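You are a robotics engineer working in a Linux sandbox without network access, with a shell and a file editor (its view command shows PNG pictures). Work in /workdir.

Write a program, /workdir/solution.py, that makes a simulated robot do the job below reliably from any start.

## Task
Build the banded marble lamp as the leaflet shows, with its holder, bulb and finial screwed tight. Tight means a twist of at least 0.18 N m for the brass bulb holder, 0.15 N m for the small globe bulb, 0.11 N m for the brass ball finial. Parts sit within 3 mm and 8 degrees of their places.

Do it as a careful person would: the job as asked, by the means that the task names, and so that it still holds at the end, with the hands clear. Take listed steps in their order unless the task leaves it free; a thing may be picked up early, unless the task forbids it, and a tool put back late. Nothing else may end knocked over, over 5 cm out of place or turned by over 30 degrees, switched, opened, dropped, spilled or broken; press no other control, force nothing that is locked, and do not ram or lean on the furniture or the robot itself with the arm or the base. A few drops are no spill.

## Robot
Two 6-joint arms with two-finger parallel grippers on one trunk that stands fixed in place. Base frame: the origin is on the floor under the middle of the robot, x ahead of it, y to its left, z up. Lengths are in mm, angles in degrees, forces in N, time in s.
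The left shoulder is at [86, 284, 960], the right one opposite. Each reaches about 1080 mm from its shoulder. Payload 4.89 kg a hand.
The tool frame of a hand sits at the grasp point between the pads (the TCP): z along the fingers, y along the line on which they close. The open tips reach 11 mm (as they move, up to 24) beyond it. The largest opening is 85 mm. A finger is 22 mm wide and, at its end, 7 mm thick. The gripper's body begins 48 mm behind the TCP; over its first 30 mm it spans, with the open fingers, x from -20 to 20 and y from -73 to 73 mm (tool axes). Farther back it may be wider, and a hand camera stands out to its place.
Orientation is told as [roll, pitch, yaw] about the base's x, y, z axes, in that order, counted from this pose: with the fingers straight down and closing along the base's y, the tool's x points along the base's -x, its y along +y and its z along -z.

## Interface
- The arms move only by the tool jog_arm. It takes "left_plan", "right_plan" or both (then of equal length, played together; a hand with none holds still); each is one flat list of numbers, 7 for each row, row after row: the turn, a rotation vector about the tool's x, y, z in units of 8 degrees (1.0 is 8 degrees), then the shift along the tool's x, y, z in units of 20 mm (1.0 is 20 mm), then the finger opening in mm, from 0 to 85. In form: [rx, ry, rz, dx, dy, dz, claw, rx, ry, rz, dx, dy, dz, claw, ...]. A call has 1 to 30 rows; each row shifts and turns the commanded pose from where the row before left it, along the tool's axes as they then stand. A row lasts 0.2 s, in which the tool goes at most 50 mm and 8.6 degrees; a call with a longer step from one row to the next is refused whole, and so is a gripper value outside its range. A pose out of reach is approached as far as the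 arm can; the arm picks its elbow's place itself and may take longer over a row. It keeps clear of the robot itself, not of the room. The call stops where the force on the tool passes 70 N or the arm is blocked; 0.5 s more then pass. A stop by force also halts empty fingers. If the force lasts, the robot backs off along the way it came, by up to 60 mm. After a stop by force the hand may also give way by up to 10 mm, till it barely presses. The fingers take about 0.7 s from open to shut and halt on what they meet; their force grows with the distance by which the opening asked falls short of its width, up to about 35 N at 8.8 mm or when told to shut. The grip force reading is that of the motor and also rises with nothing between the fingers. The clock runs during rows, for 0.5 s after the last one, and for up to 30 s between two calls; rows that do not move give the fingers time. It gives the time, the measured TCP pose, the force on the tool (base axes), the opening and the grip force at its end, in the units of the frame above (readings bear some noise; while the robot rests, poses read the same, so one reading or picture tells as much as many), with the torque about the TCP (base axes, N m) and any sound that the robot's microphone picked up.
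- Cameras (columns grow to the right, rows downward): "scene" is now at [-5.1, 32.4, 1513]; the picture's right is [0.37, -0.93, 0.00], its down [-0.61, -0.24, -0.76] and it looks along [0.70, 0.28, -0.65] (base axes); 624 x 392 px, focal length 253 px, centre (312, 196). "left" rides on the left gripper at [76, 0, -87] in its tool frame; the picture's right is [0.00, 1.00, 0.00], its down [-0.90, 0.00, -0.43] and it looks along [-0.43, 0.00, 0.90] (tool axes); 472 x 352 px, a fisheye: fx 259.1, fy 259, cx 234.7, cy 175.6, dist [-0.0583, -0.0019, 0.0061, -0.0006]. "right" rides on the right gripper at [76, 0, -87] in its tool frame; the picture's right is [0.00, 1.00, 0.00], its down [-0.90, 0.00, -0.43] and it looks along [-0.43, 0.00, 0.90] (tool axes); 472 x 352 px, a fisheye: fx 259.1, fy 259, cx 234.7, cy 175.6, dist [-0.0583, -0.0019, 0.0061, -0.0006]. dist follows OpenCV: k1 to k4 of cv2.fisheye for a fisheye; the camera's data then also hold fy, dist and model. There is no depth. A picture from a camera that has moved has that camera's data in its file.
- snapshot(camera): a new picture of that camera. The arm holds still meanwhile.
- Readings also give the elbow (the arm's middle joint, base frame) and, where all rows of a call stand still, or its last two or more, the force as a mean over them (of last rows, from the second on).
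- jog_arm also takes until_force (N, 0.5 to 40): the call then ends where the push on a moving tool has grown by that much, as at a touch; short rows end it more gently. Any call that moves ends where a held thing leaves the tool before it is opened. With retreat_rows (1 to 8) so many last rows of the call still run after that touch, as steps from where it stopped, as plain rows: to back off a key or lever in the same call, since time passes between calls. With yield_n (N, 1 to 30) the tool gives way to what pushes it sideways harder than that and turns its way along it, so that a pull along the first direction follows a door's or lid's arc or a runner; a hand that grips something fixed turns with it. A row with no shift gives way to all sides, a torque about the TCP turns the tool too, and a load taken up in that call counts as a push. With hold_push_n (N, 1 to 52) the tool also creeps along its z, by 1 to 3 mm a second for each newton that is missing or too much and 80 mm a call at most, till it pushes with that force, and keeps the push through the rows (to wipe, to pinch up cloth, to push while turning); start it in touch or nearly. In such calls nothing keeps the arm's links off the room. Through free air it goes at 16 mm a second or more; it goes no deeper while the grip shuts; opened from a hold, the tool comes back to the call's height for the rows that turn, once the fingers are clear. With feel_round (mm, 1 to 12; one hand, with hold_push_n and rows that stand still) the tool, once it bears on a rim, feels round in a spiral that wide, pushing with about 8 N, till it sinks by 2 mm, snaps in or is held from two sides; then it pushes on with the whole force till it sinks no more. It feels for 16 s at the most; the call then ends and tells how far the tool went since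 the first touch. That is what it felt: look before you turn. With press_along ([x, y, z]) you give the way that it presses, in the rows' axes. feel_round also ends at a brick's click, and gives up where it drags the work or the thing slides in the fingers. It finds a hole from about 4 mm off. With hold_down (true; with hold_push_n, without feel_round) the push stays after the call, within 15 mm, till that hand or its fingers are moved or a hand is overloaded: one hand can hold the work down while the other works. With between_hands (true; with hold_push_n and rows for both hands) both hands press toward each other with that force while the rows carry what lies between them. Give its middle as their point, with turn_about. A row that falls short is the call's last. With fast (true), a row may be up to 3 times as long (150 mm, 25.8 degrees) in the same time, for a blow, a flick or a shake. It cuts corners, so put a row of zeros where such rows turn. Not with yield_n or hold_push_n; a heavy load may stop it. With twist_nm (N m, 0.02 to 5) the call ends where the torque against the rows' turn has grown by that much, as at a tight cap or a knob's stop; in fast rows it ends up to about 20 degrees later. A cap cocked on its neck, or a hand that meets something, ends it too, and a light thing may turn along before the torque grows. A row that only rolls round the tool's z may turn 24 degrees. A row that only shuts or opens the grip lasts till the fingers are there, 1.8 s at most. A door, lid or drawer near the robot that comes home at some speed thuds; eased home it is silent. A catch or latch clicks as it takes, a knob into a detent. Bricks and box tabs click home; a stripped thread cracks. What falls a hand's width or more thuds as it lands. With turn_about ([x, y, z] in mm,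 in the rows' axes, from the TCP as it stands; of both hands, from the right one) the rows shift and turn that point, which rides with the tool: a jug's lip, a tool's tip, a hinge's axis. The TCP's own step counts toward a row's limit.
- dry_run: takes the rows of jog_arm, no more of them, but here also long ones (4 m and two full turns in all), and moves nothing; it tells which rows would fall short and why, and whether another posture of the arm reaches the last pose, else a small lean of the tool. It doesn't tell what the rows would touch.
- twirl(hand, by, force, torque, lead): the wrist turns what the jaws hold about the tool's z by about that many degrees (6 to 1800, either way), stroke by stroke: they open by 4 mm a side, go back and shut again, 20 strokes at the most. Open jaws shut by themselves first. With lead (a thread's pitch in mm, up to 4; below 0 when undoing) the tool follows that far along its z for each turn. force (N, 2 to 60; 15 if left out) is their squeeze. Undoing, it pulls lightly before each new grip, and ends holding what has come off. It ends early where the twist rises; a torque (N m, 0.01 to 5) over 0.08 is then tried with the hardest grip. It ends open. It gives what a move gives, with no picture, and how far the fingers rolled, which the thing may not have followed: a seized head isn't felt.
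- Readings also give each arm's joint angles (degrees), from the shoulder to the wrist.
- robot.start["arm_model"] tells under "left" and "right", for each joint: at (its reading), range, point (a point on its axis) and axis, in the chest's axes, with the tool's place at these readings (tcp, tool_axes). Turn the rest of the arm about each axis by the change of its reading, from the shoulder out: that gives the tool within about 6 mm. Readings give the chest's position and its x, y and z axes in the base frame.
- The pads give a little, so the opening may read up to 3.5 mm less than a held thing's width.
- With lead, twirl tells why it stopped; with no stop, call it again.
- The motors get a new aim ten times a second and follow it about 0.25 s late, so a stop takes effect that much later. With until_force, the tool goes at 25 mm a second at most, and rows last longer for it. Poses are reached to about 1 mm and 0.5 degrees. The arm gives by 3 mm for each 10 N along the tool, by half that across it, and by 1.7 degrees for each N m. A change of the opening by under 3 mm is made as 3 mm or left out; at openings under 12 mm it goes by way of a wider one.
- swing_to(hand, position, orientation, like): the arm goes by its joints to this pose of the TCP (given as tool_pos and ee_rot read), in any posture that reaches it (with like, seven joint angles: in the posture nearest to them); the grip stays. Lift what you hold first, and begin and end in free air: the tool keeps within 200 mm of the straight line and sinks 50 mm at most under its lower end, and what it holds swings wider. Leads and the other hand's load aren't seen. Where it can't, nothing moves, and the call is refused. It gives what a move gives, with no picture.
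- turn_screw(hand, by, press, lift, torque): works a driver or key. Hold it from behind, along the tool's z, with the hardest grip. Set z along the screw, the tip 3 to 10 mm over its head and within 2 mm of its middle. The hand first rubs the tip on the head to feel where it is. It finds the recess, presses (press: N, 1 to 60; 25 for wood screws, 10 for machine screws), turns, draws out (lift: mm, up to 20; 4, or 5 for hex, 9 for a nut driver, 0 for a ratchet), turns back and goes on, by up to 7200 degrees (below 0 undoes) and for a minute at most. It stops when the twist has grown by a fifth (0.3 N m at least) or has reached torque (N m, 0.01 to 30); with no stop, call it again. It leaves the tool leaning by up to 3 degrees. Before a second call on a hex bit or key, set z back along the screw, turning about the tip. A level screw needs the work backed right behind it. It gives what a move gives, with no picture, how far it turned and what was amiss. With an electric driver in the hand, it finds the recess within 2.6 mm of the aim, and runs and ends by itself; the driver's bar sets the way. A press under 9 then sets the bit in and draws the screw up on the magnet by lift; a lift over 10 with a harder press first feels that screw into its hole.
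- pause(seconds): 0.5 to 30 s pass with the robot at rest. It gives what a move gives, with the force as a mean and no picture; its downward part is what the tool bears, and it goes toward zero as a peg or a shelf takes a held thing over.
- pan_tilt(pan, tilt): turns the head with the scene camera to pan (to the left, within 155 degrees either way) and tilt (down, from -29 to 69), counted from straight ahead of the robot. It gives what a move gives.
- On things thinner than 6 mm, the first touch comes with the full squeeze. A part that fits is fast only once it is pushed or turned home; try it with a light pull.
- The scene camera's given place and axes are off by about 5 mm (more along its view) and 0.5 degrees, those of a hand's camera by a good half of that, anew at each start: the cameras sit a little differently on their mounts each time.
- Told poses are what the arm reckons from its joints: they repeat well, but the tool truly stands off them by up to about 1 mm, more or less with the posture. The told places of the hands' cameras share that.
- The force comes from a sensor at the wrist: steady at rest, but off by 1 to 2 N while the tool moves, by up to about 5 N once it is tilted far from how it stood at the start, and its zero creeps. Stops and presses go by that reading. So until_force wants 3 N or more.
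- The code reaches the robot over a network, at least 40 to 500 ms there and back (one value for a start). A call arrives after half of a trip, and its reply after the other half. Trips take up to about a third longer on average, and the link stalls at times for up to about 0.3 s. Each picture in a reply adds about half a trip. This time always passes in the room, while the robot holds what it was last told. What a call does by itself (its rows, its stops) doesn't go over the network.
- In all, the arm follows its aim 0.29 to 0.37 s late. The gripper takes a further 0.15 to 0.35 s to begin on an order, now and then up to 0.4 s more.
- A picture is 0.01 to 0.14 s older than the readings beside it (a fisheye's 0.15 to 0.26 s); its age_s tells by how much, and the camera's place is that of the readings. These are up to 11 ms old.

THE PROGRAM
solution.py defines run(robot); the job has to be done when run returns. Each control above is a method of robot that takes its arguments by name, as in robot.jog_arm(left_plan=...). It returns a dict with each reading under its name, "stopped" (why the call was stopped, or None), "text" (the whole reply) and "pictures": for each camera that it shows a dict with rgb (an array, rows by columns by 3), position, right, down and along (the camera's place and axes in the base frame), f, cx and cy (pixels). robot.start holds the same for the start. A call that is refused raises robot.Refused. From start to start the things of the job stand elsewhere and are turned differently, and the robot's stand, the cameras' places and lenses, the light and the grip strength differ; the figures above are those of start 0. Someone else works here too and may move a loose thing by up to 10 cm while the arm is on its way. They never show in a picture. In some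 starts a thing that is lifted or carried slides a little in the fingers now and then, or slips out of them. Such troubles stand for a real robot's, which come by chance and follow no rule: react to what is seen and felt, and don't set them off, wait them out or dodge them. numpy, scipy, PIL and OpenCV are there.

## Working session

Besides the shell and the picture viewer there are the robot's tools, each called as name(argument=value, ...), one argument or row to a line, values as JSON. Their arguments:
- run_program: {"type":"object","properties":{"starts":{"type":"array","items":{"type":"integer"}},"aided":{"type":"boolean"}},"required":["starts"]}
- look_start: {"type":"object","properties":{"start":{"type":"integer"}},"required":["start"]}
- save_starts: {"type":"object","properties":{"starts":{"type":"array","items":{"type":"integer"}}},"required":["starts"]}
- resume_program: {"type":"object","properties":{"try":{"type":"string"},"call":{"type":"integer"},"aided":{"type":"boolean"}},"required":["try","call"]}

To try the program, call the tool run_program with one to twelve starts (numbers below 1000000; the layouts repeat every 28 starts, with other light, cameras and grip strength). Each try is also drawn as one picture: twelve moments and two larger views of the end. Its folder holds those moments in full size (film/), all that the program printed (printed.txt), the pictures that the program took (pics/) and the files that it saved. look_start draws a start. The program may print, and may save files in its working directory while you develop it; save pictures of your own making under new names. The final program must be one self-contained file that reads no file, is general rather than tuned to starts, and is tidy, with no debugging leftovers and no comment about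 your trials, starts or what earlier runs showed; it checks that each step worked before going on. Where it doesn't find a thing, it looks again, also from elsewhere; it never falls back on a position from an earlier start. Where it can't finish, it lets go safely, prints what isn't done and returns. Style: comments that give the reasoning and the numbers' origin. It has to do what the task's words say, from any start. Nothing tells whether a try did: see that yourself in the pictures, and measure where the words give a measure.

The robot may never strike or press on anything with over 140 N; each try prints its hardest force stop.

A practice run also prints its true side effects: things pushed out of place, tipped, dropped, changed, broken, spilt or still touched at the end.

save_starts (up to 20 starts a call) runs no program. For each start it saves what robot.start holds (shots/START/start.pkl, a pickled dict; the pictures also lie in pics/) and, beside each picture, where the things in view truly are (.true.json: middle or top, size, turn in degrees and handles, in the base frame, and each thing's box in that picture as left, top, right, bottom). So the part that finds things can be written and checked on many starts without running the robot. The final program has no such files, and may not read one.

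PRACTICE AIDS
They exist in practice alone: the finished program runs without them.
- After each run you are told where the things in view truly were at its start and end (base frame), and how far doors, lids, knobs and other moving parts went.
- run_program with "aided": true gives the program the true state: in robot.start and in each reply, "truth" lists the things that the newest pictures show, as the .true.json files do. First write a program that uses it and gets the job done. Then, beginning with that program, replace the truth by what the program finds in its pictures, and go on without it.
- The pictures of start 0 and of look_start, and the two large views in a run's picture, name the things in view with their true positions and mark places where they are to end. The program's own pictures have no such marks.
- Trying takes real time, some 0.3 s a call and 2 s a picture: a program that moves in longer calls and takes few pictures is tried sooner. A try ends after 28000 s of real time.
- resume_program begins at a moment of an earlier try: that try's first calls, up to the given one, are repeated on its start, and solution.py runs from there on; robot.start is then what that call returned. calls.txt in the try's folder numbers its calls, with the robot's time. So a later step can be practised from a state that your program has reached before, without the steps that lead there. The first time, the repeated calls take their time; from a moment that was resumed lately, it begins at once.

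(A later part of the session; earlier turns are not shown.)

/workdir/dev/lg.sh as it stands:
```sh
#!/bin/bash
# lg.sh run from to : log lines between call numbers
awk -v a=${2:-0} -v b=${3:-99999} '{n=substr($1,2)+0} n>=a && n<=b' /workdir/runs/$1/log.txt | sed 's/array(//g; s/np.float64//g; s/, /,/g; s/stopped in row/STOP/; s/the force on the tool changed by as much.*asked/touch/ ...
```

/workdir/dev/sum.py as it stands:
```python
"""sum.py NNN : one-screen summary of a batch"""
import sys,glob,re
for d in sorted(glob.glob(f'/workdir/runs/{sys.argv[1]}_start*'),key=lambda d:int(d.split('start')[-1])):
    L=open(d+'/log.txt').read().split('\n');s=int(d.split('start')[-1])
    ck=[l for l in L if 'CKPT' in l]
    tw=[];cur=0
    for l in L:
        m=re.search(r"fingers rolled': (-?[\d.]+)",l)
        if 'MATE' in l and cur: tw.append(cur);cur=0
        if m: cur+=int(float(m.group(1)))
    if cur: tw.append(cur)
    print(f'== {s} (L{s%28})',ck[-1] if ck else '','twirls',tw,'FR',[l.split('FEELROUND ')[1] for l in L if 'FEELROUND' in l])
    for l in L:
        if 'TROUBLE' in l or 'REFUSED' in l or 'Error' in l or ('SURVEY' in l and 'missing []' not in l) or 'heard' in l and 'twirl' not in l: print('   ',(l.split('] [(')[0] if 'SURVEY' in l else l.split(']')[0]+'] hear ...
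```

run_program(
  starts=[28,29,30,31,32,33,34,35,36,37,38,39],
  aided=true,
)

```text
start 28: the program ran to its end; ended at 1349 s after 386 calls; force stops 0; side effects: none; picture: runs/020_start28/film.png
truly, at the start (base frame, mm): marble lamp foot middle [953.0, 3.0, 821.0], turned -90.0 degrees; short marble block middle [904.0, 267.0, 756.0], turned -154.0 degrees; brass band middle [657.0, 520.0, 761.0], turned -91.0 degrees; thin marble block middle [823.0, 638.0, 746.0], turned -10.0 degrees; brass band middle [656.0, 445.0, 761.0], turned -91.0 degrees; thin marble block middle [742.0, 193.0, 746.0], turned 26.0 degrees; brass band middle [655.0, 370.0, 761.0], turned -91.0 degrees; tall marble block middle [912.0, 435.0, 762.0], turned 153.0 degrees; harp saddle middle [770.0, 358.0, 752.0], turned 90.0 degrees; brass lamp harp middle [680.0, -182.0, 817.0], turned -85.0 degrees; small lampshade middle [853.0, -196.0, 794.0], turned 110.0 degrees; brass bulb holder middle [671.0, 26.0, 755.0], turned 39.0 degrees; small globe bulb middle [799.0, -14.0, 759.0], turned -83.0 degrees; brass ball finial middle [839.0, 190.0, 752.0], turned 123.0 degrees; oak parts stand middle [675.0, -137.0, 755.0], turned -85.0 degrees; oak peg board middle [655.0, 395.0, 751.0], turned -91.0 degrees
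truly, at the end (base frame, mm): marble lamp foot middle [703.0, 63.0, 821.0], turned -94.0 degrees; short marble block middle [703.0, 63.0, 782.0], turned 176.0 degrees; brass band middle [704.0, 63.0, 801.0], turned -5.0 degrees; thin marble block middle [703.0, 62.0, 828.0], turned 175.0 degrees; brass band middle [703.0, 62.0, 819.0], turned 85.0 degrees; thin marble block middle [703.0, 62.0, 810.0], turned 175.0 degrees; brass band middle [703.0, 62.0, 837.0], turned 85.0 degrees; tall marble block middle [703.0, 62.0, 862.0], turned 86.0 degrees; harp saddle middle [703.0, 63.0, 896.0], turned -5.0 degrees; brass lamp harp middle [703.0, 62.0, 955.0], turned -5.0 degrees; small lampshade middle [703.0, 61.0, 960.0], turned -129.0 degrees; brass bulb holder middle [703.0, 63.0, 910.0], turned -148.0 degrees; small globe bulb middle [703.0, 63.0, 944.0], turned 171.0 degrees; brass ball finial middle [703.0, 60.0, 1029.0], turned 152.0 degrees; oak peg board middle [655.0, 395.0, 751.0], turned -91.0 degrees
the shade is not seen where it was; looking again
the lamp is built, and holder, bulb and finial are tight
lamp 14 1349s cpu 48

start 29: the program ran to its end; ended at 775 s after 309 calls; force stops 0; side effects: none; picture: runs/020_start29/film.png
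truly, at the start (base frame, mm): marble lamp foot middle [844.0, 147.0, 821.0], turned -90.0 degrees; short marble block middle [952.0, 349.0, 756.0], turned -82.0 degrees; brass band middle [649.0, 577.0, 761.0], turned -90.0 degrees; thin marble block middle [887.0, 276.0, 746.0], turned -96.0 degrees; brass band middle [649.0, 502.0, 761.0], turned -90.0 degrees; thin marble block middle [781.0, 299.0, 746.0], turned -179.0 degrees; brass band middle [649.0, 427.0, 761.0], turned -90.0 degrees; tall marble block middle [911.0, 578.0, 762.0], turned 12.0 degrees; harp saddle middle [864.0, 252.0, 759.0], turned 141.0 degrees; brass lamp harp middle [764.0, -254.0, 817.0], turned -77.0 degrees; small lampshade middle [1017.0, 22.0, 794.0], turned 68.0 degrees; brass bulb holder middle [720.0, 180.0, 755.0], turned -73.0 degrees; small globe bulb middle [692.0, -26.0, 759.0], turned 154.0 degrees; brass ball finial middle [657.0, 164.0, 752.0], turned -141.0 degrees; oak peg board middle [649.0, 452.0, 751.0], turned -90.0 degrees; oak parts stand middle [753.0, -210.0, 755.0], turned -77.0 degrees
truly, at the end (base frame, mm): marble lamp foot middle [730.0, 18.0, 821.0], turned -91.0 degrees; short marble block middle [730.0, 18.0, 782.0], turned -91.0 degrees; brass band middle [730.0, 18.0, 819.0], turned 89.0 degrees; thin marble block middle [887.0, 276.0, 746.0], turned -96.0 degrees; brass band middle [730.0, 18.0, 801.0], turned 89.0 degrees; thin marble block middle [731.0, 18.0, 810.0], turned 179.0 degrees; brass band middle [649.0, 427.0, 761.0], turned -90.0 degrees; tall marble block middle [911.0, 578.0, 762.0], turned 12.0 degrees; harp saddle middle [864.0, 252.0, 759.0], turned 141.0 degrees; brass lamp harp middle [764.0, -254.0, 817.0], turned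 -77.0 degrees; small lampshade middle [1017.0, 22.0, 794.0], turned 68.0 degrees; brass bulb holder middle [720.0, 180.0, 755.0], turned -73.0 degrees; small globe bulb middle [740.0, -152.0, 788.0], turned 88.0 degrees; brass ball finial middle [657.0, 164.0, 752.0], turned -141.0 degrees; oak peg board middle [649.0, 452.0, 751.0], turned -90.0 degrees
no grip on the thin block is free; looking again
no grip on the thin block is free; looking again
no grip on the thin block is free; looking again
no grip on the thin block is free; looking again
no grip on the thin block is free; looking again
no grip on the thin block is free; looking again
not fitted: thin block, band, tall block, saddle, holder, bulb, harp, shade, finial
lamp 5 775s cpu 55

start 30: the program ran to its end; ended at 1625 s after 545 calls; force stops 0; side effects: none; picture: runs/020_start30/film.png
truly, at the start (base frame, mm): marble lamp foot middle [876.0, 189.0, 821.0], turned 89.0 degrees; short marble block middle [810.0, 312.0, 756.0], turned 10.0 degrees; brass band middle [701.0, 543.0, 761.0], turned -88.0 degrees; thin marble block middle [858.0, 619.0, 746.0], turned 13.0 degrees; brass band middle [704.0, 468.0, 761.0], turned -88.0 degrees; thin marble block middle [726.0, 638.0, 746.0], turned -74.0 degrees; brass band middle [707.0, 393.0, 761.0], turned -88.0 degrees; tall marble block middle [801.0, 529.0, 762.0], turned -63.0 degrees; harp saddle middle [916.0, 505.0, 752.0], turned -93.0 degrees; brass lamp harp middle [810.0, -239.0, 817.0], turned -90.0 degrees; small lampshade middle [978.0, -125.0, 794.0], turned -98.0 degrees; brass bulb holder middle [767.0, -63.0, 755.0], turned 175.0 degrees; small globe bulb middle [718.0, 101.0, 759.0], turned 63.0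 degrees; brass ball finial middle [948.0, 85.0, 752.0], turned -103.0 degrees; oak peg board middle [706.0, 418.0, 751.0], turned -88.0 degrees; oak parts stand middle [809.0, -194.0, 755.0], turned -90.0 degrees
truly, at the end (base frame, mm): marble lamp foot middle [745.0, -1.0, 821.0], turned 82.0 degrees; short marble block middle [745.0, 0.0, 782.0], turned -8.0 degrees; brass band middle [745.0, -1.0, 819.0], turned -8.0 degrees; thin marble block middle [745.0, -1.0, 828.0], turned -8.0 degrees; brass band middle [745.0, 0.0, 801.0], turned -8.0 degrees; thin marble block middle [745.0, -1.0, 810.0], turned -98.0 degrees; brass band middle [746.0, -1.0, 837.0], turned 82.0 degrees; tall marble block middle [745.0, 0.0, 862.0], turned 83.0 degrees; harp saddle middle [746.0, -1.0, 896.0], turned 82.0 degrees; brass lamp harp middle [810.0, -239.0, 817.0], turned -90.0 degrees; small lampshade middle [978.0, -125.0, 794.0], turned -98.0 degrees; brass bulb holder middle [745.0, -1.0, 910.0], turned -125.0 degrees; small globe bulb middle [745.0, -1.0, 944.0], turned 63.0 degrees; brass ball finial middle [948.0, 85.0, 752.0], turned -103.0 degrees; oak peg board middle [706.0, 418.0, 751.0], turned -88.0 degrees
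the thin block has slipped out; looking again
the saddle has slipped out; looking again
no grip on the finial is free; looking again
no grip on the finial is free; looking again
no grip on the finial is free; looking again
no grip on the finial is free; looking again
no grip on the finial is free; looking again
no grip on the finial is free; looking again
not fitted: harp, shade, finial
lamp 11 1625s cpu 85

start 31: the program ran to its end; ended at 1565 s after 548 calls; force stops 0; side effects: none; picture: runs/020_start31/film.png
truly, at the start (base frame, mm): marble lamp foot middle [859.0, 161.0, 821.0], turned -88.0 degrees; short marble block middle [952.0, 434.0, 756.0], turned -80.0 degrees; brass band middle [713.0, 594.0, 761.0], turned -86.0 degrees; thin marble block middle [820.0, 423.0, 746.0], turned -95.0 degrees; brass band middle [719.0, 519.0, 761.0], turned -86.0 degrees; thin marble block middle [831.0, 567.0, 746.0], turned 108.0 degrees; brass band middle [724.0, 444.0, 761.0], turned -86.0 degrees; tall marble block middle [911.0, 312.0, 762.0], turned 131.0 degrees; harp saddle middle [829.0, 428.0, 764.0], turned -33.0 degrees; brass lamp harp middle [740.0, -286.0, 817.0], turned -92.0 degrees; small lampshade middle [884.0, -19.0, 794.0], turned -58.0 degrees; brass bulb holder middle [718.0, 132.0, 755.0], turned 110.0 degrees; small globe bulb middle [703.0, -127.0, 759.0], turned -84.0 degrees; brass ball finial middle [875.0, -159.0, 752.0], turned 70.0 degrees; oak peg board middle [722.0, 469.0, 751.0], turned -86.0 degrees; oak parts stand middle [740.0, -241.0, 755.0], turned -92.0 degrees
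truly, at the end (base frame, mm): marble lamp foot middle [731.0, -23.0, 821.0], turned -90.0 degrees; short marble block middle [731.0, -23.0, 782.0], turned -90.0 degrees; brass band middle [731.0, -23.0, 801.0], turned 90.0 degrees; thin marble block middle [731.0, -23.0, 828.0], turned 89.0 degrees; brass band middle [731.0, -23.0, 819.0], turned 0.0 degrees; thin marble block middle [731.0, -23.0, 810.0], turned -91.0 degrees; brass band middle [731.0, -23.0, 837.0], turned 0.0 degrees; tall marble block middle [732.0, -23.0, 862.0], turned 90.0 degrees; harp saddle middle [732.0, -23.0, 896.0], turned -90.0 degrees; brass lamp harp middle [736.0, -286.0, 817.0], turned -91.0 degrees; small lampshade middle [884.0, -19.0, 794.0], turned -58.0 degrees; brass bulb holder middle [731.0, -23.0, 910.0], turned -153.0 degrees; small globe bulb middle [731.0, -23.0, 944.0], turned 65.0 degrees; brass ball finial middle [780.0, 170.0, 760.0], turned -164.0 degrees; oak peg board middle [722.0, 469.0, 751.0], turned -86.0 degrees
the harp has slipped out; looking again
the right arm finds no free way; looking again
the right arm finds no free way; looking again
the right arm finds no free way; looking again
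the right arm finds no free way; looking again
the right arm finds no free way; looking again
not fitted: harp, shade, finial
lamp 11 1565s cpu 64

start 32: the program ran to its end; ended at 1152 s after 429 calls; force stops 0; side effects: none; picture: runs/020_start32/film.png
truly, at the start (base frame, mm): marble lamp foot middle [891.0, 230.0, 821.0], turned 2.0 degrees; short marble block middle [790.0, 538.0, 756.0], turned 176.0 degrees; brass band middle [653.0, 668.0, 761.0], turned -83.0 degrees; thin marble block middle [868.0, 335.0, 746.0], turned -173.0 degrees; brass band middle [662.0, 594.0, 761.0], turned -83.0 degrees; thin marble block middle [856.0, 693.0, 746.0], turned -121.0 degrees; brass band middle [671.0, 519.0, 761.0], turned -83.0 degrees; tall marble block middle [767.0, 449.0, 762.0], turned -15.0 degrees; harp saddle middle [839.0, 699.0, 764.0], turned 88.0 degrees; brass lamp harp middle [719.0, -166.0, 817.0], turned -68.0 degrees; small lampshade middle [979.0, -6.0, 794.0], turned -11.0 degrees; brass bulb holder middle [696.0, 322.0, 755.0], turned -123.0 degrees; small globe bulb middle [744.0, 146.0, 759.0], turned 92.0 degrees; brass ball finial middle [719.0, 243.0, 752.0], turned 159.0 degrees; oak peg board middle [668.0, 544.0, 751.0], turned -83.0 degrees; oak parts stand middle [701.0, -125.0, 755.0], turned -68.0 degrees
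truly, at the end (base frame, mm): marble lamp foot middle [742.0, 96.0, 821.0], turned 0.0 degrees; short marble block middle [741.0, 96.0, 782.0], turned 1.0 degrees; brass band middle [741.0, 95.0, 801.0], turned 0.0 degrees; thin marble block middle [742.0, 95.0, 810.0], turned 0.0 degrees; brass band middle [742.0, 96.0, 837.0], turned 90.0 degrees; thin marble block middle [742.0, 96.0, 828.0], turned -180.0 degrees; brass band middle [742.0, 95.0, 819.0], turned 91.0 degrees; tall marble block middle [741.0, 96.0, 862.0], turned -89.0 degrees; harp saddle middle [719.0, -64.0, 783.0], turned 13.0 degrees; brass lamp harp middle [721.0, -161.0, 817.0], turned -69.0 degrees; small lampshade middle [979.0, -6.0, 794.0], turned -11.0 degrees; brass bulb holder middle [696.0, 322.0, 755.0], turned -123.0 degrees; small globe bulb middle [679.0, -67.0, 788.0], turned -175.0 degrees; brass ball finial middle [719.0, 243.0, 752.0], turned 159.0 degrees; oak peg board middle [668.0, 544.0, 751.0], turned -83.0 degrees
the fingers met something at the tall block; looking again
the saddle has slipped out; looking again
no saddle is to be seen; looking again
no saddle is to be seen; looking again
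no saddle is to be seen; looking again
no saddle is to be seen; looking again
no saddle is to be seen; looking again
not fitted: saddle, holder, bulb, harp, shade, finial
lamp 8 1152s cpu 101

start 33: the program ran to its end; ended at 1480 s after 537 calls; force stops 0; side effects: none; picture: runs/020_start33/film.png
truly, at the start (base frame, mm): marble lamp foot middle [858.0, 110.0, 821.0], turned -58.0 degrees; short marble block middle [785.0, 271.0, 756.0], turned -14.0 degrees; brass band middle [664.0, 476.0, 761.0], turned -87.0 degrees; thin marble block middle [764.0, 505.0, 746.0], turned -157.0 degrees; brass band middle [668.0, 401.0, 761.0], turned -87.0 degrees; thin marble block middle [811.0, 419.0, 746.0], turned -79.0 degrees; brass band middle [671.0, 326.0, 761.0], turned -87.0 degrees; tall marble block middle [843.0, 654.0, 762.0], turned -155.0 degrees; harp saddle middle [687.0, 195.0, 762.0], turned 146.0 degrees; brass lamp harp middle [656.0, -262.0, 817.0], turned -89.0 degrees; small lampshade middle [933.0, -115.0, 794.0], turned -37.0 degrees; brass bulb holder middle [748.0, -24.0, 755.0], turned -80.0 degrees; small globe bulb middle [747.0, 80.0, 759.0], turned 12.0 degrees; brass ball finial middle [782.0, -265.0, 752.0], turned 175.0 degrees; oak parts stand middle [654.0, -217.0, 755.0], turned -89.0 degrees; oak peg board middle [670.0, 351.0, 751.0], turned -87.0 degrees
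truly, at the end (base frame, mm): marble lamp foot middle [742.0, -1.0, 821.0], turned -91.0 degrees; short marble block middle [742.0, -1.0, 782.0], turned 0.0 degrees; brass band middle [742.0, -1.0, 801.0], turned -2.0 degrees; thin marble block middle [742.0, 0.0, 810.0], turned -2.0 degrees; brass band middle [742.0, -1.0, 837.0], turned 87.0 degrees; thin marble block middle [742.0, -1.0, 828.0], turned -92.0 degrees; brass band middle [742.0, 0.0, 819.0], turned 88.0 degrees; tall marble block middle [742.0, -1.0, 862.0], turned -2.0 degrees; harp saddle middle [741.0, -1.0, 896.0], turned 88.0 degrees; brass lamp harp middle [653.0, -261.0, 817.0], turned -86.0 degrees; small lampshade middle [933.0, -115.0, 794.0], turned -37.0 degrees; brass bulb holder middle [742.0, -1.0, 910.0], turned -139.0 degrees; small globe bulb middle [742.0, -1.0, 944.0], turned -86.0 degrees; brass ball finial middle [811.0, -269.0, 760.0], turned -59.0 degrees; oak peg board middle [670.0, 351.0, 751.0], turned -87.0 degrees
the right arm finds no free way; looking again
the right arm finds no free way; looking again
the right arm finds no free way; looking again
the right arm finds no free way; looking again
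the right arm finds no free way; looking again
the right arm finds no free way; looking again
not fitted: harp, shade, finial
lamp 11 1480s cpu 63

start 34: the program ran to its end; ended at 1030 s after 380 calls; force stops 0; side effects: none; picture: runs/020_start34/film.png
truly, at the start (base frame, mm): marble lamp foot middle [793.0, 155.0, 821.0], turned -165.0 degrees; short marble block middle [861.0, 281.0, 756.0], turned 53.0 degrees; brass band middle [664.0, 541.0, 761.0], turned -88.0 degrees; thin marble block middle [884.0, 548.0, 746.0], turned -82.0 degrees; brass band middle [666.0, 466.0, 761.0], turned -88.0 degrees; thin marble block middle [751.0, 403.0, 746.0], turned 95.0 degrees; brass band middle [668.0, 391.0, 761.0], turned -88.0 degrees; tall marble block middle [849.0, 685.0, 762.0], turned -67.0 degrees; harp saddle middle [874.0, 534.0, 764.0], turned -14.0 degrees; brass lamp harp middle [649.0, -140.0, 817.0], turned -93.0 degrees; small lampshade middle [876.0, -46.0, 794.0], turned 149.0 degrees; brass bulb holder middle [650.0, 188.0, 755.0], turned 177.0 degrees; small globe bulb middle [892.0, 121.0, 759.0], turned -103.0 degrees; brass ball finial middle [761.0, -189.0, 752.0], turned 160.0 degrees; oak parts stand middle [650.0, -95.0, 755.0], turned -93.0 degrees; oak peg board middle [667.0, 416.0, 751.0], turned -88.0 degrees
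truly, at the end (base frame, mm): marble lamp foot middle [682.0, 86.0, 821.0], turned -178.0 degrees; short marble block middle [682.0, 87.0, 782.0], turned 2.0 degrees; brass band middle [681.0, 86.0, 819.0], turned 2.0 degrees; thin marble block middle [682.0, 87.0, 828.0], turned -87.0 degrees; brass band middle [682.0, 86.0, 801.0], turned 92.0 degrees; thin marble block middle [682.0, 86.0, 810.0], turned -88.0 degrees; brass band middle [682.0, 86.0, 837.0], turned 92.0 degrees; tall marble block middle [858.0, 479.0, 763.0], turned -33.0 degrees; harp saddle middle [821.0, 241.0, 752.0], turned 7.0 degrees; brass lamp harp middle [649.0, -140.0, 817.0], turned -93.0 degrees; small lampshade middle [876.0, -46.0, 794.0], turned 149.0 degrees; brass bulb holder middle [719.0, -309.0, 760.0], turned 148.0 degrees; small globe bulb middle [892.0, 121.0, 759.0], turned -103.0 degrees; brass ball finial middle [761.0, -189.0, 752.0], turned 160.0 degrees; oak peg board middle [667.0, 416.0, 751.0], turned -88.0 degrees
the tall block has slipped out; looking again
no tall block is to be seen; looking again
no tall block is to be seen; looking again
no tall block is to be seen; looking again
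no tall block is to be seen; looking again
no tall block is to be seen; looking again
not fitted: tall block, saddle, holder, bulb, harp, shade, finial
lamp 7 1030s cpu 64

start 35: the program ran to its end; ended at 1815 s after 628 calls; force stops 0; side effects: none; picture: runs/020_start35/film.png
truly, at the start (base frame, mm): marble lamp foot middle [993.0, 126.0, 821.0], turned 38.0 degrees; short marble block middle [963.0, 282.0, 756.0], turned 11.0 degrees; brass band middle [733.0, 516.0, 761.0], turned -79.0 degrees; thin marble block middle [951.0, 553.0, 746.0], turned -98.0 degrees; brass band middle [747.0, 442.0, 761.0], turned -79.0 degrees; thin marble block middle [789.0, 629.0, 746.0], turned 60.0 degrees; brass band middle [761.0, 368.0, 761.0], turned -79.0 degrees; tall marble block middle [930.0, 427.0, 762.0], turned 122.0 degrees; harp saddle middle [708.0, 148.0, 752.0], turned -51.0 degrees; brass lamp harp middle [775.0, -272.0, 817.0], turned -84.0 degrees; small lampshade middle [930.0, -139.0, 794.0], turned 164.0 degrees; brass bulb holder middle [790.0, 27.0, 755.0], turned 28.0 degrees; small globe bulb middle [819.0, 178.0, 759.0], turned 75.0 degrees; brass ball finial middle [699.0, 68.0, 752.0], turned -48.0 degrees; oak peg board middle [756.0, 393.0, 751.0], turned -79.0 degrees; oak parts stand middle [769.0, -227.0, 755.0], turned -84.0 degrees
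truly, at the end (base frame, mm): marble lamp foot middle [743.0, -1.0, 821.0], turned -1.0 degrees; short marble block middle [744.0, -1.0, 782.0], turned -2.0 degrees; brass band middle [743.0, 0.0, 819.0], turned 89.0 degrees; thin marble block middle [743.0, -1.0, 828.0], turned 89.0 degrees; brass band middle [743.0, -1.0, 837.0], turned 89.0 degrees; thin marble block middle [743.0, -1.0, 810.0], turned -1.0 degrees; brass band middle [743.0, -1.0, 801.0], turned 88.0 degrees; tall marble block middle [744.0, -1.0, 862.0], turned 89.0 degrees; harp saddle middle [744.0, -1.0, 896.0], turned -91.0 degrees; brass lamp harp middle [775.0, -271.0, 817.0], turned -82.0 degrees; small lampshade middle [930.0, -139.0, 794.0], turned 164.0 degrees; brass bulb holder middle [743.0, -1.0, 910.0], turned -142.0 degrees; small globe bulb middle [743.0, -1.0, 944.0], turned 79.0 degrees; brass ball finial middle [700.0, 241.0, 760.0], turned -137.0 degrees
the holder is not seen where it was; looking again
the right arm finds no free way; looking again
the right arm finds no free way; looking again
the right arm finds no free way; looking again
the right arm finds no free way; looking again
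the right arm finds no free way; looking again
the right arm finds no free way; looking again
not fitted: harp, shade, finial
lamp 11 1815s cpu 77

start 36: the program ran to its end; ended at 1536 s after 564 calls; force stops 0; side effects: none; picture: runs/020_start36/film.png
truly, at the start (base frame, mm): marble lamp foot middle [899.0, 103.0, 821.0], turned -81.0 degrees; short marble block middle [868.0, 385.0, 756.0], turned 86.0 degrees; brass band middle [724.0, 547.0, 761.0], turned -88.0 degrees; thin marble block middle [881.0, 283.0, 746.0], turned -141.0 degrees; brass band middle [727.0, 472.0, 761.0], turned -88.0 degrees; thin marble block middle [771.0, 194.0, 746.0], turned 154.0 degrees; brass band middle [730.0, 398.0, 761.0], turned -88.0 degrees; tall marble block middle [678.0, 115.0, 762.0], turned -84.0 degrees; harp saddle middle [788.0, 299.0, 757.0], turned -99.0 degrees; brass lamp harp middle [673.0, -220.0, 817.0], turned -80.0 degrees; small lampshade middle [973.0, -85.0, 794.0], turned 103.0 degrees; brass bulb holder middle [759.0, 71.0, 755.0], turned -102.0 degrees; small globe bulb middle [766.0, -190.0, 759.0], turned -69.0 degrees; brass ball finial middle [673.0, -6.0, 752.0], turned 162.0 degrees; oak peg board middle [729.0, 422.0, 751.0], turned -88.0 degrees; oak parts stand middle [665.0, -175.0, 755.0], turned -80.0 degrees
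truly, at the end (base frame, mm): marble lamp foot middle [726.0, 13.0, 821.0], turned -91.0 degrees; short marble block middle [726.0, 13.0, 782.0], turned 90.0 degrees; brass band middle [726.0, 13.0, 801.0], turned -1.0 degrees; thin marble block middle [725.0, 14.0, 828.0], turned 179.0 degrees; brass band middle [726.0, 13.0, 837.0], turned 88.0 degrees; thin marble block middle [726.0, 14.0, 810.0], turned 179.0 degrees; brass band middle [726.0, 13.0, 819.0], turned -1.0 degrees; tall marble block middle [726.0, 13.0, 862.0], turned -1.0 degrees; harp saddle middle [725.0, 13.0, 896.0], turned 89.0 degrees; brass lamp harp middle [674.0, -217.0, 817.0], turned -79.0 degrees; small lampshade middle [973.0, -85.0, 794.0], turned 103.0 degrees; brass bulb holder middle [726.0, 13.0, 910.0], turned -133.0 degrees; small globe bulb middle [726.0, 13.0, 944.0], turned -95.0 degrees; brass ball finial middle [700.0, -371.0, 760.0], turned -155.0 degrees; oak peg board middle [729.0, 422.0, 751.0], turned -88.0 degrees
the right arm finds no free way; looking again
the right arm finds no free way; looking again
the right arm finds no free way; looking again
the right arm finds no free way; looking again
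the right arm finds no free way; looking again
the right arm finds no free way; looking again
not fitted: harp, shade, finial
lamp 11 1536s cpu 71

start 37: the program ran to its end; ended at 544 s after 223 calls; force stops 0; side effects: ml lower is still touched; picture: runs/020_start37/film.png
truly, at the start (base frame, mm): marble lamp foot middle [903.0, 103.0, 821.0], turned 89.0 degrees; short marble block middle [919.0, 348.0, 756.0], turned -83.0 degrees; brass band middle [715.0, 540.0, 761.0], turned -91.0 degrees; thin marble block middle [874.0, 423.0, 746.0], turned -89.0 degrees; brass band middle [714.0, 465.0, 761.0], turned -91.0 degrees; thin marble block middle [881.0, 634.0, 746.0], turned -152.0 degrees; brass band middle [712.0, 390.0, 761.0], turned -91.0 degrees; tall marble block middle [939.0, 245.0, 762.0], turned 132.0 degrees; harp saddle middle [912.0, 479.0, 752.0], turned 14.0 degrees; brass lamp harp middle [726.0, -246.0, 817.0], turned -80.0 degrees; small lampshade middle [894.0, -208.0, 794.0], turned 81.0 degrees; brass bulb holder middle [937.0, -21.0, 755.0], turned -29.0 degrees; small globe bulb middle [761.0, 20.0, 759.0], turned 50.0 degrees; brass ball finial middle [795.0, 97.0, 752.0], turned 126.0 degrees; oak parts stand middle [718.0, -202.0, 755.0], turned -80.0 degrees; oak peg board middle [713.0, 415.0, 751.0], turned -91.0 degrees
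truly, at the end (base frame, mm): marble lamp foot middle [739.0, 2.0, 821.0], turned 90.0 degrees; short marble block middle [873.0, 191.0, 756.0], turned 4.0 degrees; thin marble block middle [874.0, 423.0, 746.0], turned -89.0 degrees; brass band middle [714.0, 465.0, 761.0], turned -91.0 degrees; thin marble block middle [881.0, 634.0, 746.0], turned -152.0 degrees; brass band middle [712.0, 390.0, 761.0], turned -91.0 degrees; tall marble block middle [939.0, 245.0, 762.0], turned 132.0 degrees; harp saddle middle [912.0, 479.0, 752.0], turned 14.0 degrees; brass lamp harp middle [726.0, -246.0, 817.0], turned -80.0 degrees; small lampshade middle [894.0, -208.0, 794.0], turned 81.0 degrees; brass bulb holder middle [937.0, -21.0, 755.0], turned -29.0 degrees; small globe bulb middle [707.0, -143.0, 788.0], turned -176.0 degrees; brass ball finial middle [780.0, 190.0, 760.0], turned -111.0 degrees; oak peg board middle [713.0, 415.0, 751.0], turned -91.0 degrees; lamp leaflet middle [1134.0, 427.0, 873.0], turned -88.0 degrees; oak parts stand middle [718.0, -202.0, 755.0], turned -80.0 degrees
the foot did not meet the bench where it should; looking again
the foot has slipped out; looking again
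the short block does not go on; looking again
the short block did not meet the bench where it should; looking again
the short block did not meet the bench where it should; looking again
the short block did not meet the bench where it should; looking again
the short block did not meet the bench where it should; looking again
the short block did not meet the bench where it should; looking again
the short block did not meet the bench where it should; looking again
the short block did not meet the bench where it should; looking again
the short block did not meet the bench where it should; looking again
the short block did not meet the bench where it should; looking again
the short block did not meet the bench where it should; looking again
the short block did not meet the bench where it should; looking again
the short block did not meet the bench where it should
not fitted: short block, band, thin block, band, thin block, band, tall block, saddle, holder, bulb, harp, shade, finial
lamp 1 544s cpu 32

start 38: the program ran to its end; ended at 1341 s after 448 calls; force stops 0; side effects: none; picture: runs/020_start38/film.png
truly, at the start (base frame, mm): marble lamp foot middle [794.0, 318.0, 821.0], turned 99.0 degrees; short marble block middle [873.0, 442.0, 756.0], turned 126.0 degrees; brass band middle [668.0, 583.0, 761.0], turned -93.0 degrees; thin marble block middle [885.0, 654.0, 746.0], turned -176.0 degrees; brass band middle [664.0, 508.0, 761.0], turned -93.0 degrees; thin marble block middle [769.0, 430.0, 746.0], turned -92.0 degrees; brass band middle [661.0, 433.0, 761.0], turned -93.0 degrees; tall marble block middle [789.0, 207.0, 762.0], turned 107.0 degrees; harp saddle middle [819.0, 665.0, 752.0], turned 68.0 degrees; brass lamp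 harp middle [710.0, -156.0, 817.0], turned -96.0 degrees; small lampshade middle [1044.0, 5.0, 794.0], turned -19.0 degrees; brass bulb holder middle [812.0, 90.0, 755.0], turned -66.0 degrees; small globe bulb middle [644.0, 43.0, 759.0], turned -7.0 degrees; brass ball finial middle [888.0, 115.0, 752.0], turned 139.0 degrees; oak peg board middle [662.0, 458.0, 751.0], turned -93.0 degrees; oak parts stand middle [714.0, -111.0, 755.0], turned -96.0 degrees
truly, at the end (base frame, mm): marble lamp foot middle [796.0, 317.0, 821.0], turned 100.0 degrees; short marble block middle [795.0, 316.0, 782.0], turned -80.0 degrees; brass band middle [796.0, 316.0, 837.0], turned 9.0 degrees; thin marble block middle [795.0, 317.0, 828.0], turned 9.0 degrees; brass band middle [795.0, 317.0, 801.0], turned 10.0 degrees; thin marble block middle [795.0, 316.0, 810.0], turned 99.0 degrees; brass band middle [796.0, 317.0, 819.0], turned 9.0 degrees; tall marble block middle [796.0, 316.0, 862.0], turned -81.0 degrees; harp saddle middle [796.0, 316.0, 896.0], turned -81.0 degrees; brass lamp harp middle [710.0, -156.0, 817.0], turned -96.0 degrees; small lampshade middle [1044.0, 5.0, 794.0], turned -19.0 degrees; brass bulb holder middle [796.0, 317.0, 910.0], turned 157.0 degrees; small globe bulb middle [796.0, 317.0, 944.0], turned 166.0 degrees; brass ball finial middle [888.0, 115.0, 752.0], turned 139.0 degrees; oak peg board middle [662.0, 458.0, 751.0], turned -93.0 degrees
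the fingers met something at the finial; looking again
no grip on the finial is free; looking again
no grip on the finial is free; looking again
the fingers met something at the finial; looking again
the fingers met something at the finial; looking again
the fingers met something at the finial; looking again
not fitted: harp, shade, finial
lamp 11 1341s cpu 71

start 39: the program ran to its end; ended at 195 s after 70 calls; force stops 0; side effects: none; picture: runs/020_start39/film.png
truly, at the start (base frame, mm): marble lamp foot middle [882.0, 152.0, 821.0], turned -159.0 degrees; short marble block middle [875.0, 436.0, 756.0], turned -99.0 degrees; brass band middle [770.0, 547.0, 761.0], turned -94.0 degrees; thin marble block middle [936.0, 545.0, 746.0], turned -134.0 degrees; brass band middle [764.0, 472.0, 761.0], turned -94.0 degrees; thin marble block middle [742.0, 650.0, 746.0], turned 45.0 degrees; brass band middle [758.0, 398.0, 761.0], turned -94.0 degrees; tall marble block middle [876.0, 307.0, 762.0], turned -39.0 degrees; harp saddle middle [742.0, 217.0, 757.0], turned -130.0 degrees; brass lamp harp middle [724.0, -105.0, 817.0], turned -86.0 degrees; small lampshade middle [950.0, -45.0, 794.0], turned -90.0 degrees; brass bulb holder middle [716.0, 114.0, 755.0], turned 99.0 degrees; small globe bulb middle [859.0, -176.0, 759.0], turned 76.0 degrees; brass ball finial middle [821.0, -29.0, 752.0], turned 7.0 degrees; oak parts stand middle [720.0, -61.0, 755.0], turned -86.0 degrees; oak peg board middle [760.0, 422.0, 751.0], turned -94.0 degrees
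truly, at the end (base frame, mm): marble lamp foot middle [882.0, 152.0, 821.0], turned -159.0 degrees; short marble block middle [875.0, 436.0, 756.0], turned -99.0 degrees; brass band middle [770.0, 547.0, 761.0], turned -94.0 degrees; thin marble block middle [936.0, 545.0, 746.0], turned -134.0 degrees; brass band middle [764.0, 472.0, 761.0], turned -94.0 degrees; thin marble block middle [742.0, 650.0, 746.0], turned 45.0 degrees; brass band middle [758.0, 398.0, 761.0], turned -94.0 degrees; tall marble block middle [876.0, 307.0, 762.0], turned -39.0 degrees; harp saddle middle [771.0, -300.0, 752.0], turned 155.0 degrees; brass lamp harp middle [724.0, -105.0, 817.0], turned -86.0 degrees; small lampshade middle [950.0, -45.0, 794.0], turned -90.0 degrees; brass bulb holder middle [709.0, -219.0, 760.0], turned 160.0 degrees; small globe bulb middle [859.0, -176.0, 759.0], turned 76.0 degrees; brass ball finial middle [821.0, -29.0, 752.0], turned 7.0 degrees; oak parts stand middle [720.0, -61.0, 755.0], turned -86.0 degrees
the left arm finds no free way; looking again
the foot is not to be seen; looking again
the foot is not to be seen; looking again
the foot is not to be seen; looking again
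the foot is not to be seen; looking again
the left arm finds no free way
not fitted: short block, band, thin block, band, thin block, band, tall block, saddle, holder, bulb, harp, shade, finial
lamp 0 195s cpu 24
```

```bash
cd /workdir; python3 dev/sum.py 020 | awk '!s[substr($0,index($0,"]")+1) (/^==/ ? ++k : k)]++' | cut -c1-170; grep -h SEATED runs/020_*/log.txt | awk '{k=$4; if($5=="block"){k=$4; v=$6}else v=$5; a[k]=a[k]" "v} END{for(k in a)print k,a[k]}'; grep -h "reached" runs/020_*/log.txt | awk '{a[$6]=a[$6]" "sprintf("%.1f",$4-$6)} END{for(k in a)print k,":",a[k]}' | sort -n
```

```text
== 28 (L0) [385 1343s] CKPT 14  cpu 48 twirls [1420, 1077, 2159] FR ['short block 52.3', 'thin block 148.1', 'tall block 148.4', 'holder 160.8', 'bulb 185.9', 'harp 168.3
    [318 1016s] TROUBLE the shade is not seen where it was
== 29 (L1) [308 766s] CKPT 5  cpu 55 twirls [] FR ['short block 106.2', 'band 149.7', 'thin block 149.5', 'band 150.0']
    [141 354s] TROUBLE no grip on the thin block is free
== 30 (L2) [544 1615s] CKPT 11  cpu 85 twirls [1433, 1176] FR ['band 148.5', 'band 148.9', 'tall block 173.7', 'tall block 150.5', 'tall block 141.8', 'tall block 115.6',
    [159 389s] heard : 'thud'}
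    [159 389s] TROUBLE the thin block has slipped out
    [285 781s] TROUBLE the saddle has slipped out
    [374 1185s] TROUBLE no grip on the finial is free
== 31 (L3) [538 1547s] CKPT 11  cpu 63 twirls [1422, 1069] FR ['thin block 148.8', 'tall block 148.4', 'holder 161.2', 'harp 26.9', 'harp 29.3', 'harp 29.6']
    [310 984s] TROUBLE the harp has slipped out
    [352 1096s] TROUBLE the right arm finds no free way
== 32 (L4) [428 1137s] CKPT 8  cpu 101 twirls [] FR ['bulb 28.6', 'short block 148.6', 'band 76.5', 'band 82.2', 'band 149.9']
    [202 527s] TROUBLE the fingers met something at the tall block
    [259 669s] TROUBLE the saddle has slipped out
    [288 740s] SURVEY missing ['saddle'
    [288 740s] TROUBLE no saddle is to be seen
== 33 (L5) [527 1462s] CKPT 11  cpu 62 twirls [1421, 1068] FR ['short block 46.5', 'saddle 146.3', 'harp 27.0', 'harp 29.9']
    [292 910s] TROUBLE the right arm finds no free way
== 34 (L6) [379 1021s] CKPT 7  cpu 64 twirls [] FR ['short block 148.6', 'band 149.4', 'band 149.5', 'band 150.3']
    [210 589s] TROUBLE the tall block has slipped out
    [239 656s] SURVEY missing ['tall block'
    [239 656s] TROUBLE no tall block is to be seen
== 35 (L7) [627 1806s] CKPT 11  cpu 77 twirls [1421, 1068] FR ['short block 148.6', 'holder 160.8', 'bulb 185.1', 'harp 26.2', 'harp 29.5']
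    [33 108s] TROUBLE the holder is not seen where it was
    [359 1134s] TROUBLE the right arm finds no free way
== 36 (L8) [563 1527s] CKPT 11  cpu 71 twirls [1426, 1068] FR ['short block 147.8', 'band 148.8', 'thin block 148.9', 'saddle 146.9', 'harp 26.6', 'harp 29.6']
    [295 917s] TROUBLE the right arm finds no free way
== 37 (L9) [218 536s] CKPT 1  cpu 32 twirls [] FR ['short block 171.3', 'short block 36.5', 'short block 162.6', 'short block 39.3', 'short block 162.7', 'short block 39.
    [75 189s] TROUBLE the foot did not meet the bench where it should
    [76 192s] TROUBLE the foot has slipped out
    [163 426s] TROUBLE the short block does not go on
    [168 442s] TROUBLE the short block did not meet the bench where it should
== 38 (L10) [447 1330s] CKPT 11  cpu 71 twirls [1421, 1068] FR ['band 149.9', 'saddle 147.8']
    [252 817s] TROUBLE the fingers met something at the finial
    [283 892s] TROUBLE no grip on the finial is free
== 39 (L11) [70 195s] CKPT 0  cpu 24 twirls [] FR []
    [70 195s] TROUBLE the left arm finds no free way
    [70 195s] SURVEY missing ['leaflet', 'peg board', 'stand', 'foot', 'shade', 'harp', 'short block', 'tall block', 'thin block', 'th
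    [70 195s] TROUBLE the foot is not to be seen
finial  0.54
tall  0.5 0.55 0.55 0.46 0.53 0.52 0.55 0.47
bulb  0.66 0.64 0.37 0.82 0.81 0.61 0.74 0.34 0.7 0.84 0.74 0.78 0.51 0.7 0.78 0.76 0.83
harp  0.59 0.75 0.76 0.69 0.73 0.69 0.64 0.65 0.64 0.66 0.63 0.61 0.53 0.58 0.57 0.59 0.59 0.56 0.64 0.62 0.6 0.66 0.61 0.3
short  0.43 0.35 0.27 0.43 0.23 0.34 0.36 0.33 0.43 0.57
saddle  0.67 0.68 0.73 0.62 0.71 0.64 0.71
holder  0.6 0.6 0.68 0.65 0.6 0.63 0.61
band  0.14 0.01 -0.06 0.31 0.15 0.0 -0.12 -0.11 0.22 -0.06 0.04 0.11 -0.12 0.06 0.22 0.11 0.05 -0.05 -0.0 -0.09 0.04 -0.04 -0.21 0.27 0.15 -0.01 -0.07 -0.14 -0.06
thin  0.35 0.23 0.5 0.3 0.28 0.6 0.36 0.43 0.29 0.5 0.2 0.47 0.22 0.4 0.28 0.4 0.41 0.44 0.3
shade  0.73
12.0 :  0.2 1.5 0.3 0.7 -1.8 -0.1 -0.8 -0.6 0.0 0.7 -0.1 0.2 -1.7 -2.5 -1.7 -0.4 -0.7 0.6 0.5 -0.4 -1.3 -0.4 -0.1 -0.9 0.5 0.1 -1.0 -2.2 -0.6 -0.2 -0.9 0.2 0.0
26 :  0.0 2.3 -0.3 -0.7 0.4 -0.1 -0.4 -0.2 -0.4 -0.3
58 :  0.5 1.4 -0.7 0.5 -1.5 -0.8 0.9 1.4 -0.3 1.5
64 :  0.4 0.7 0.8 0.1 -0.8 -1.1 -0.3 0.0 3.1 -0.1
76 :  0.5 0.8 0.4 -0.2 -0.8 -1.4 -0.4 2.0 2.2 -0.2
82 :  0.2 0.2 -0.6 -0.3 -0.7 4.2 -0.2 0.1 0.4
94 :  0.6 1.3 -0.9 1.0 -1.4 2.0 0.3 2.6 0.6
100 :  -0.8 4.3 -0.9 -0.7 -0.9 -0.6 -0.8 -0.1
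144 :  -1.5 -1.2 -1.0 -2.0 -1.5 -1.3 -1.5
150 :  -0.4
157.5 :  -2.4 -1.8 -2.3 -2.2 -2.4 0.2 -2.4
166 :  -1.3
178.5 :  -1.6 -0.7 -1.5 -2.6 -1.9 -1.8 -2.8
275 :  -0.1
```

```bash
cd /workdir; dev/lg.sh 020_start33 275 310 170 | grep -v "look$"; dev/lg.sh 020_start39 55 70 190 | head -24
```

```text
[275 869s]     jog_a r 14 {'until_force': 5.0} [816.5,-279.9,774.7] [2.1,-51.1,119.4] F [-1.7,1.3,3.1] T [-0.33,-0.33,-0.11] w 26.0 STOP 14 (right hand): touch
[276 870s]     jog_a r 3  [816.5,-279.9,774.7] [2.1,-51.1,119.4] F [-1.6,0.8,2.0] T [-0.34,-0.34,-0.13] w 40.5  
[277 872s]     jog_a r 6  [817.3,-278.9,829.5] [2.1,-51.1,119.4] F [-0.8,0.9,1.9] T [-0.32,-0.24,-0.06] w 40.5  
[278 872s]   confirm finial 1 moved [-0.5  1.2  0. ] [-0. -0.  1.] sup 0.75 err [-1.5  0.2 -0.1] tilt 0/0 yaw 1.3 
[278 872s] CKPT 11  cpu 32
[279 879s]     jog_a r 30  [693.3,-267.1,937.7] [1.0,12.3,-38.5] F [0.0,0.2,0.6] T [-0.04,-0.02,-0.01] w 40.5  
[280 883s]     jog_a r 13  [655.6,-263.4,889.8] [-0.1,0.1,-90.0] F [0.3,0.1,0.1] T [0.0,0.04,0.0] w 40.5  
[281 885s]     jog_a r 3  [655.6,-263.3,889.8] [-0.1,0.1,-90.0] F [0.5,0.2,0.4] T [-0.01,0.07,-0.01] w 85.1  
[283 891s]     jog_a r 29  [655.6,-262.0,889.7] [-0.1,0.3,90.2] F [0.0,-0.1,0.3] T [0.02,0.02,-0.01] w 85.1  
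[284 891s]   confirm harp 1 moved [ 0. -0. -0.] [-0. -0. -0.] sup 0.72 err [-0.7 -0.3  0.4] tilt 2/1 yaw -0.6 
[284 891s] PICK harp right lean 0 w 21 [ 655.3 -262.3  817.4]
[285 899s]     jog_a r 30  [658.8,-263.3,930.7] [-1.7,-0.5,-114.6] F [0.6,0.4,0.4] T [-0.05,0.08,-0.02] w 35.1  
[286 900s]     jog_a r 2  [658.8,-263.3,930.7] [-1.7,-0.5,-114.6] F [0.3,0.1,0.1] T [-0.01,0.04,-0.02] w 35.1  
[287 900s]   confirm harp 1 moved [ 1.4 -1.3 -0.3] [-0.5 -0.7 -0.9] sup 0.68 err [-0.2 -1.   0.2] tilt 1/1 yaw -1.5 
[288 903s]     jog_a r 8 {'until_force': 5.0} [657.1,-263.2,895.1] [-0.6,-0.5,-115.6] F [0.4,0.0,0.9] T [0.01,0.05,0.0] w 35.1  
[289 904s]     jog_a r 4 {'until_force': 5.0} [657.2,-262.6,875.9] [-0.4,-0.9,-115.6] F [0.1,0.1,0.4] T [-0.01,0.02,-0.01] w 35.1  
[290 906s]     jog_a r 3  [657.3,-262.5,875.9] [-0.8,-1.2,-115.6] F [0.3,0.2,0.8] T [0.01,0.03,0.0] w 21.7  
[291 908s]     jog_a r 5 {'until_force': 9} [656.7,-262.6,898.4] [-0.8,-1.2,-115.6] F [0.5,0.5,-0.4] T [-0.06,0.06,-0.01] w 21.7  
[292 910s]     jog_a r 4  [656.0,-262.7,931.4] [-0.8,-1.2,-115.6] F [0.7,-0.6,-0.2] T [0.09,0.1,-0.02] w 21.7  
[292 910s] MATE harp
[292 910s] TROUBLE the right arm finds no free way
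[292 910s] CKPT 11  cpu 33
[292 910s] MATE harp
[293 912s]     jog_a r 7  [653.6,-262.2,911.5] [0.1,0.1,-114.1] F [0.1,0.1,-0.2] T [-0.01,0.01,0.0] w 21.7  
[294 912s]   held moved [-0.6 -0.4 -0.3] [-0.4  0.8  0.7] sup 0.59 0.72 err [-0.9 -1.7 -0.5] tilt 1/1 yaw -0.4
[294 912s]   confirm stand 1 moved [ 0.2 -0.7 -0. ] [-0.  -0.   0.1] sup 0.73 err [-0.8 -1.1 -0. ] tilt 0/0 yaw -0.4 
[295 913s]     jog_a r 2  [653.4,-262.4,912.3] [0.7,1.0,-115.1] F [0.2,-0.5,-0.5] T [0.07,0.03,-0.01] w 21.7  
[296 914s]     jog_a r 2  [653.6,-263.0,901.9] [0.5,0.5,-115.1] F [0.0,0.4,-0.3] T [-0.06,0.0,-0.01] w 21.7  
[297 915s]     jog_a r 2  [653.7,-263.2,897.2] [0.5,0.5,-115.1] F [0.4,-0.1,-0.9] T [0.02,0.07,-0.01] w 21.7  
[298 917s]     jog_a r 6 {'until_force': 5.0} [654.2,-262.7,876.2] [0.6,1.1,-115.1] F [-0.3,0.4,1.6] T [0.09,-0.01,0.01] w 21.7 STOP 6 (right hand): touch
[298 917s]   reached 12.2 of 12.0
[299 919s]     jog_a r 3  [654.2,-262.7,876.3] [0.6,1.1,-115.1] F [-0.1,-0.4,0.5] T [0.06,-0.02,-0.01] w 35.5  
[300 921s]     jog_a r 6  [653.0,-263.4,930.8] [0.6,1.1,-115.1] F [0.2,0.4,0.3] T [-0.04,0.03,-0.01] w 35.5  
[301 921s]   confirm stand 2 moved [ 0.8  0.4 -0. ] [-0.   0.   0.4] sup 0.71 err [-1.  -0.7 -0. ] tilt 0/0 yaw 0.1 err [-1.  -0.4 -0. ] tilt 0/0 yaw -0.0
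[301 921s]   SEATED harp 0.64 0.64 err [-1.  -0.4 -0. ] tilt 0/0 yaw -0.0
[302 927s]     jog_a r 25  [500.8,-499.2,1101.3] [-0.5,0.0,0.1] F [0.2,0.0,-0.2] T [0.01,0.03,-0.01] w 35.5  
[303 931s]     jog_a l 15  [699.7,660.0,1039.6] [0.1,0.0,-0.1] F [0.5,0.0,0.6] T [0.0,0.07,-0.01] w 45.6  
[304 933s]     jog_a l 3  [699.7,659.9,1039.7] [0.1,0.0,-0.1] F [0.2,-0.1,0.5] T [0.01,0.03,-0.02] w 85.1  
[306 937s]     jog_a l 15  [799.8,620.2,1040.3] [0.1,-10.1,-69.8] F [0.2,-0.1,1.0] T [0.04,0.05,-0.02] w 85.1  
[308 941s]     jog_a l 18  [869.4,420.0,1039.7] [0.2,-8.0,-0.1] F [0.2,0.6,0.7] T [-0.09,0.04,-0.02] w 85.1  
[310 944s]     jog_a l 12  [700.4,400.3,1040.3] [-0.2,-0.1,-0.1] F [0.7,0.0,0.5] T [0.02,0.11,-0.01] w 85.1  
[55 163s]     look
[55 163s]   confirm holder 1 moved [ 0.4  0.2 -0. ] [ 0.   0.  -0.2] sup 0.75 err [ 0.3  0.  -0.3] tilt 90/90 yaw 4.7 
[55 163s] PICK holder left lean 4 w 30 [716.3 114.  754.7]
[56 167s]     jog_a l 11  [715.4,122.8,822.5] [0.2,-38.5,-81.6] F [0.5,0.1,-0.1] T [0.04,0.06,-0.05] w 43.9  
[57 167s]     look
[57 167s]   confirm holder 1 moved [-0.3  0.1  0. ] [-0.  -0.   0.2] sup 0.72 err [-0.   0.1 -0.3] tilt 90/90 yaw 3.4 
[58 170s]     jog_a l 8 {'until_force': 5.0} [714.2,122.7,785.5] [0.2,-38.5,-81.6] F [0.7,0.5,-0.3] T [-0.03,0.1,-0.07] w 43.9  
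[59 172s]     jog_a l 4 {'until_force': 5.0} [714.6,122.7,768.3] [-0.4,-38.6,-80.7] F [0.6,0.7,0.0] T [-0.03,0.05,-0.05] w 43.9  
[60 174s]     jog_a l 3  [714.8,121.8,768.3] [-0.4,-38.6,-80.7] F [1.0,0.7,-0.1] T [-0.05,0.08,-0.07] w 30.0  
[61 175s]     jog_a l 5 {'until_force': 9} [715.6,122.9,790.3] [-0.4,-38.6,-80.8] F [0.7,0.6,-1.6] T [-0.08,0.07,-0.09] w 30.0  
[62 177s]     jog_a l 4  [714.6,122.7,823.4] [-0.4,-38.6,-80.7] F [0.6,0.1,-1.1] T [-0.01,0.03,-0.06] w 30.0  
[62 177s] PUT [ 710. -220.  740.] [0. 0. 1.]
[63 184s]     jog_a l 30  [697.0,-200.7,927.8] [5.9,49.2,162.3] F [0.2,-0.2,-0.3] T [0.08,0.02,0.01] w 30.0  
[64 186s]     jog_a l 10  [696.3,-214.3,823.4] [0.0,51.8,155.1] F [0.2,-0.5,0.0] T [0.13,0.02,0.05] w 30.0  
[65 186s]     look
[65 186s]   held moved [ 0.6 -0.3 -0.4] [ 0.1  0.1 -0. ] sup 0.81 0.9 err [ 1.3 -0.4 -0.6] tilt 0/1 yaw -4.9
[66 188s]     jog_a l 1  [697.5,-214.0,813.7] [0.5,51.4,156.0] F [0.2,-0.6,-0.2] T [0.11,0.02,0.08] w 30.0  
[67 191s]     jog_a l 13 {'until_force': 5.0} [697.3,-213.7,768.1] [-0.6,51.5,154.6] F [-0.1,-0.3,1.4] T [0.05,0.03,-0.02] w 30.0 STOP 13 (left hand): touch
[68 193s]     jog_a l 3  [697.3,-213.6,768.1] [-0.6,51.5,154.6] F [0.2,-0.1,1.2] T [0.1,0.09,-0.01] w 44.4  
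[69 195s]     jog_a l 6  [696.0,-214.0,823.1] [-0.6,51.5,154.6] F [-0.3,-0.1,0.0] T [0.04,-0.07,0.03] w 44.4  
[70 195s]     look
[70 195s]   confirm holder 1 moved [-0.9  0.7 -0. ] [ 0.   0.  -4.4] sup 0.97 err [ 0.1 -0.3 -0. ] tilt 0/0 yaw -9.0 
[70 195s] CKPT 0  cpu 22
[70 195s] PICK foot left lean 1 w 12 [881.5 152.4 821.5]
```

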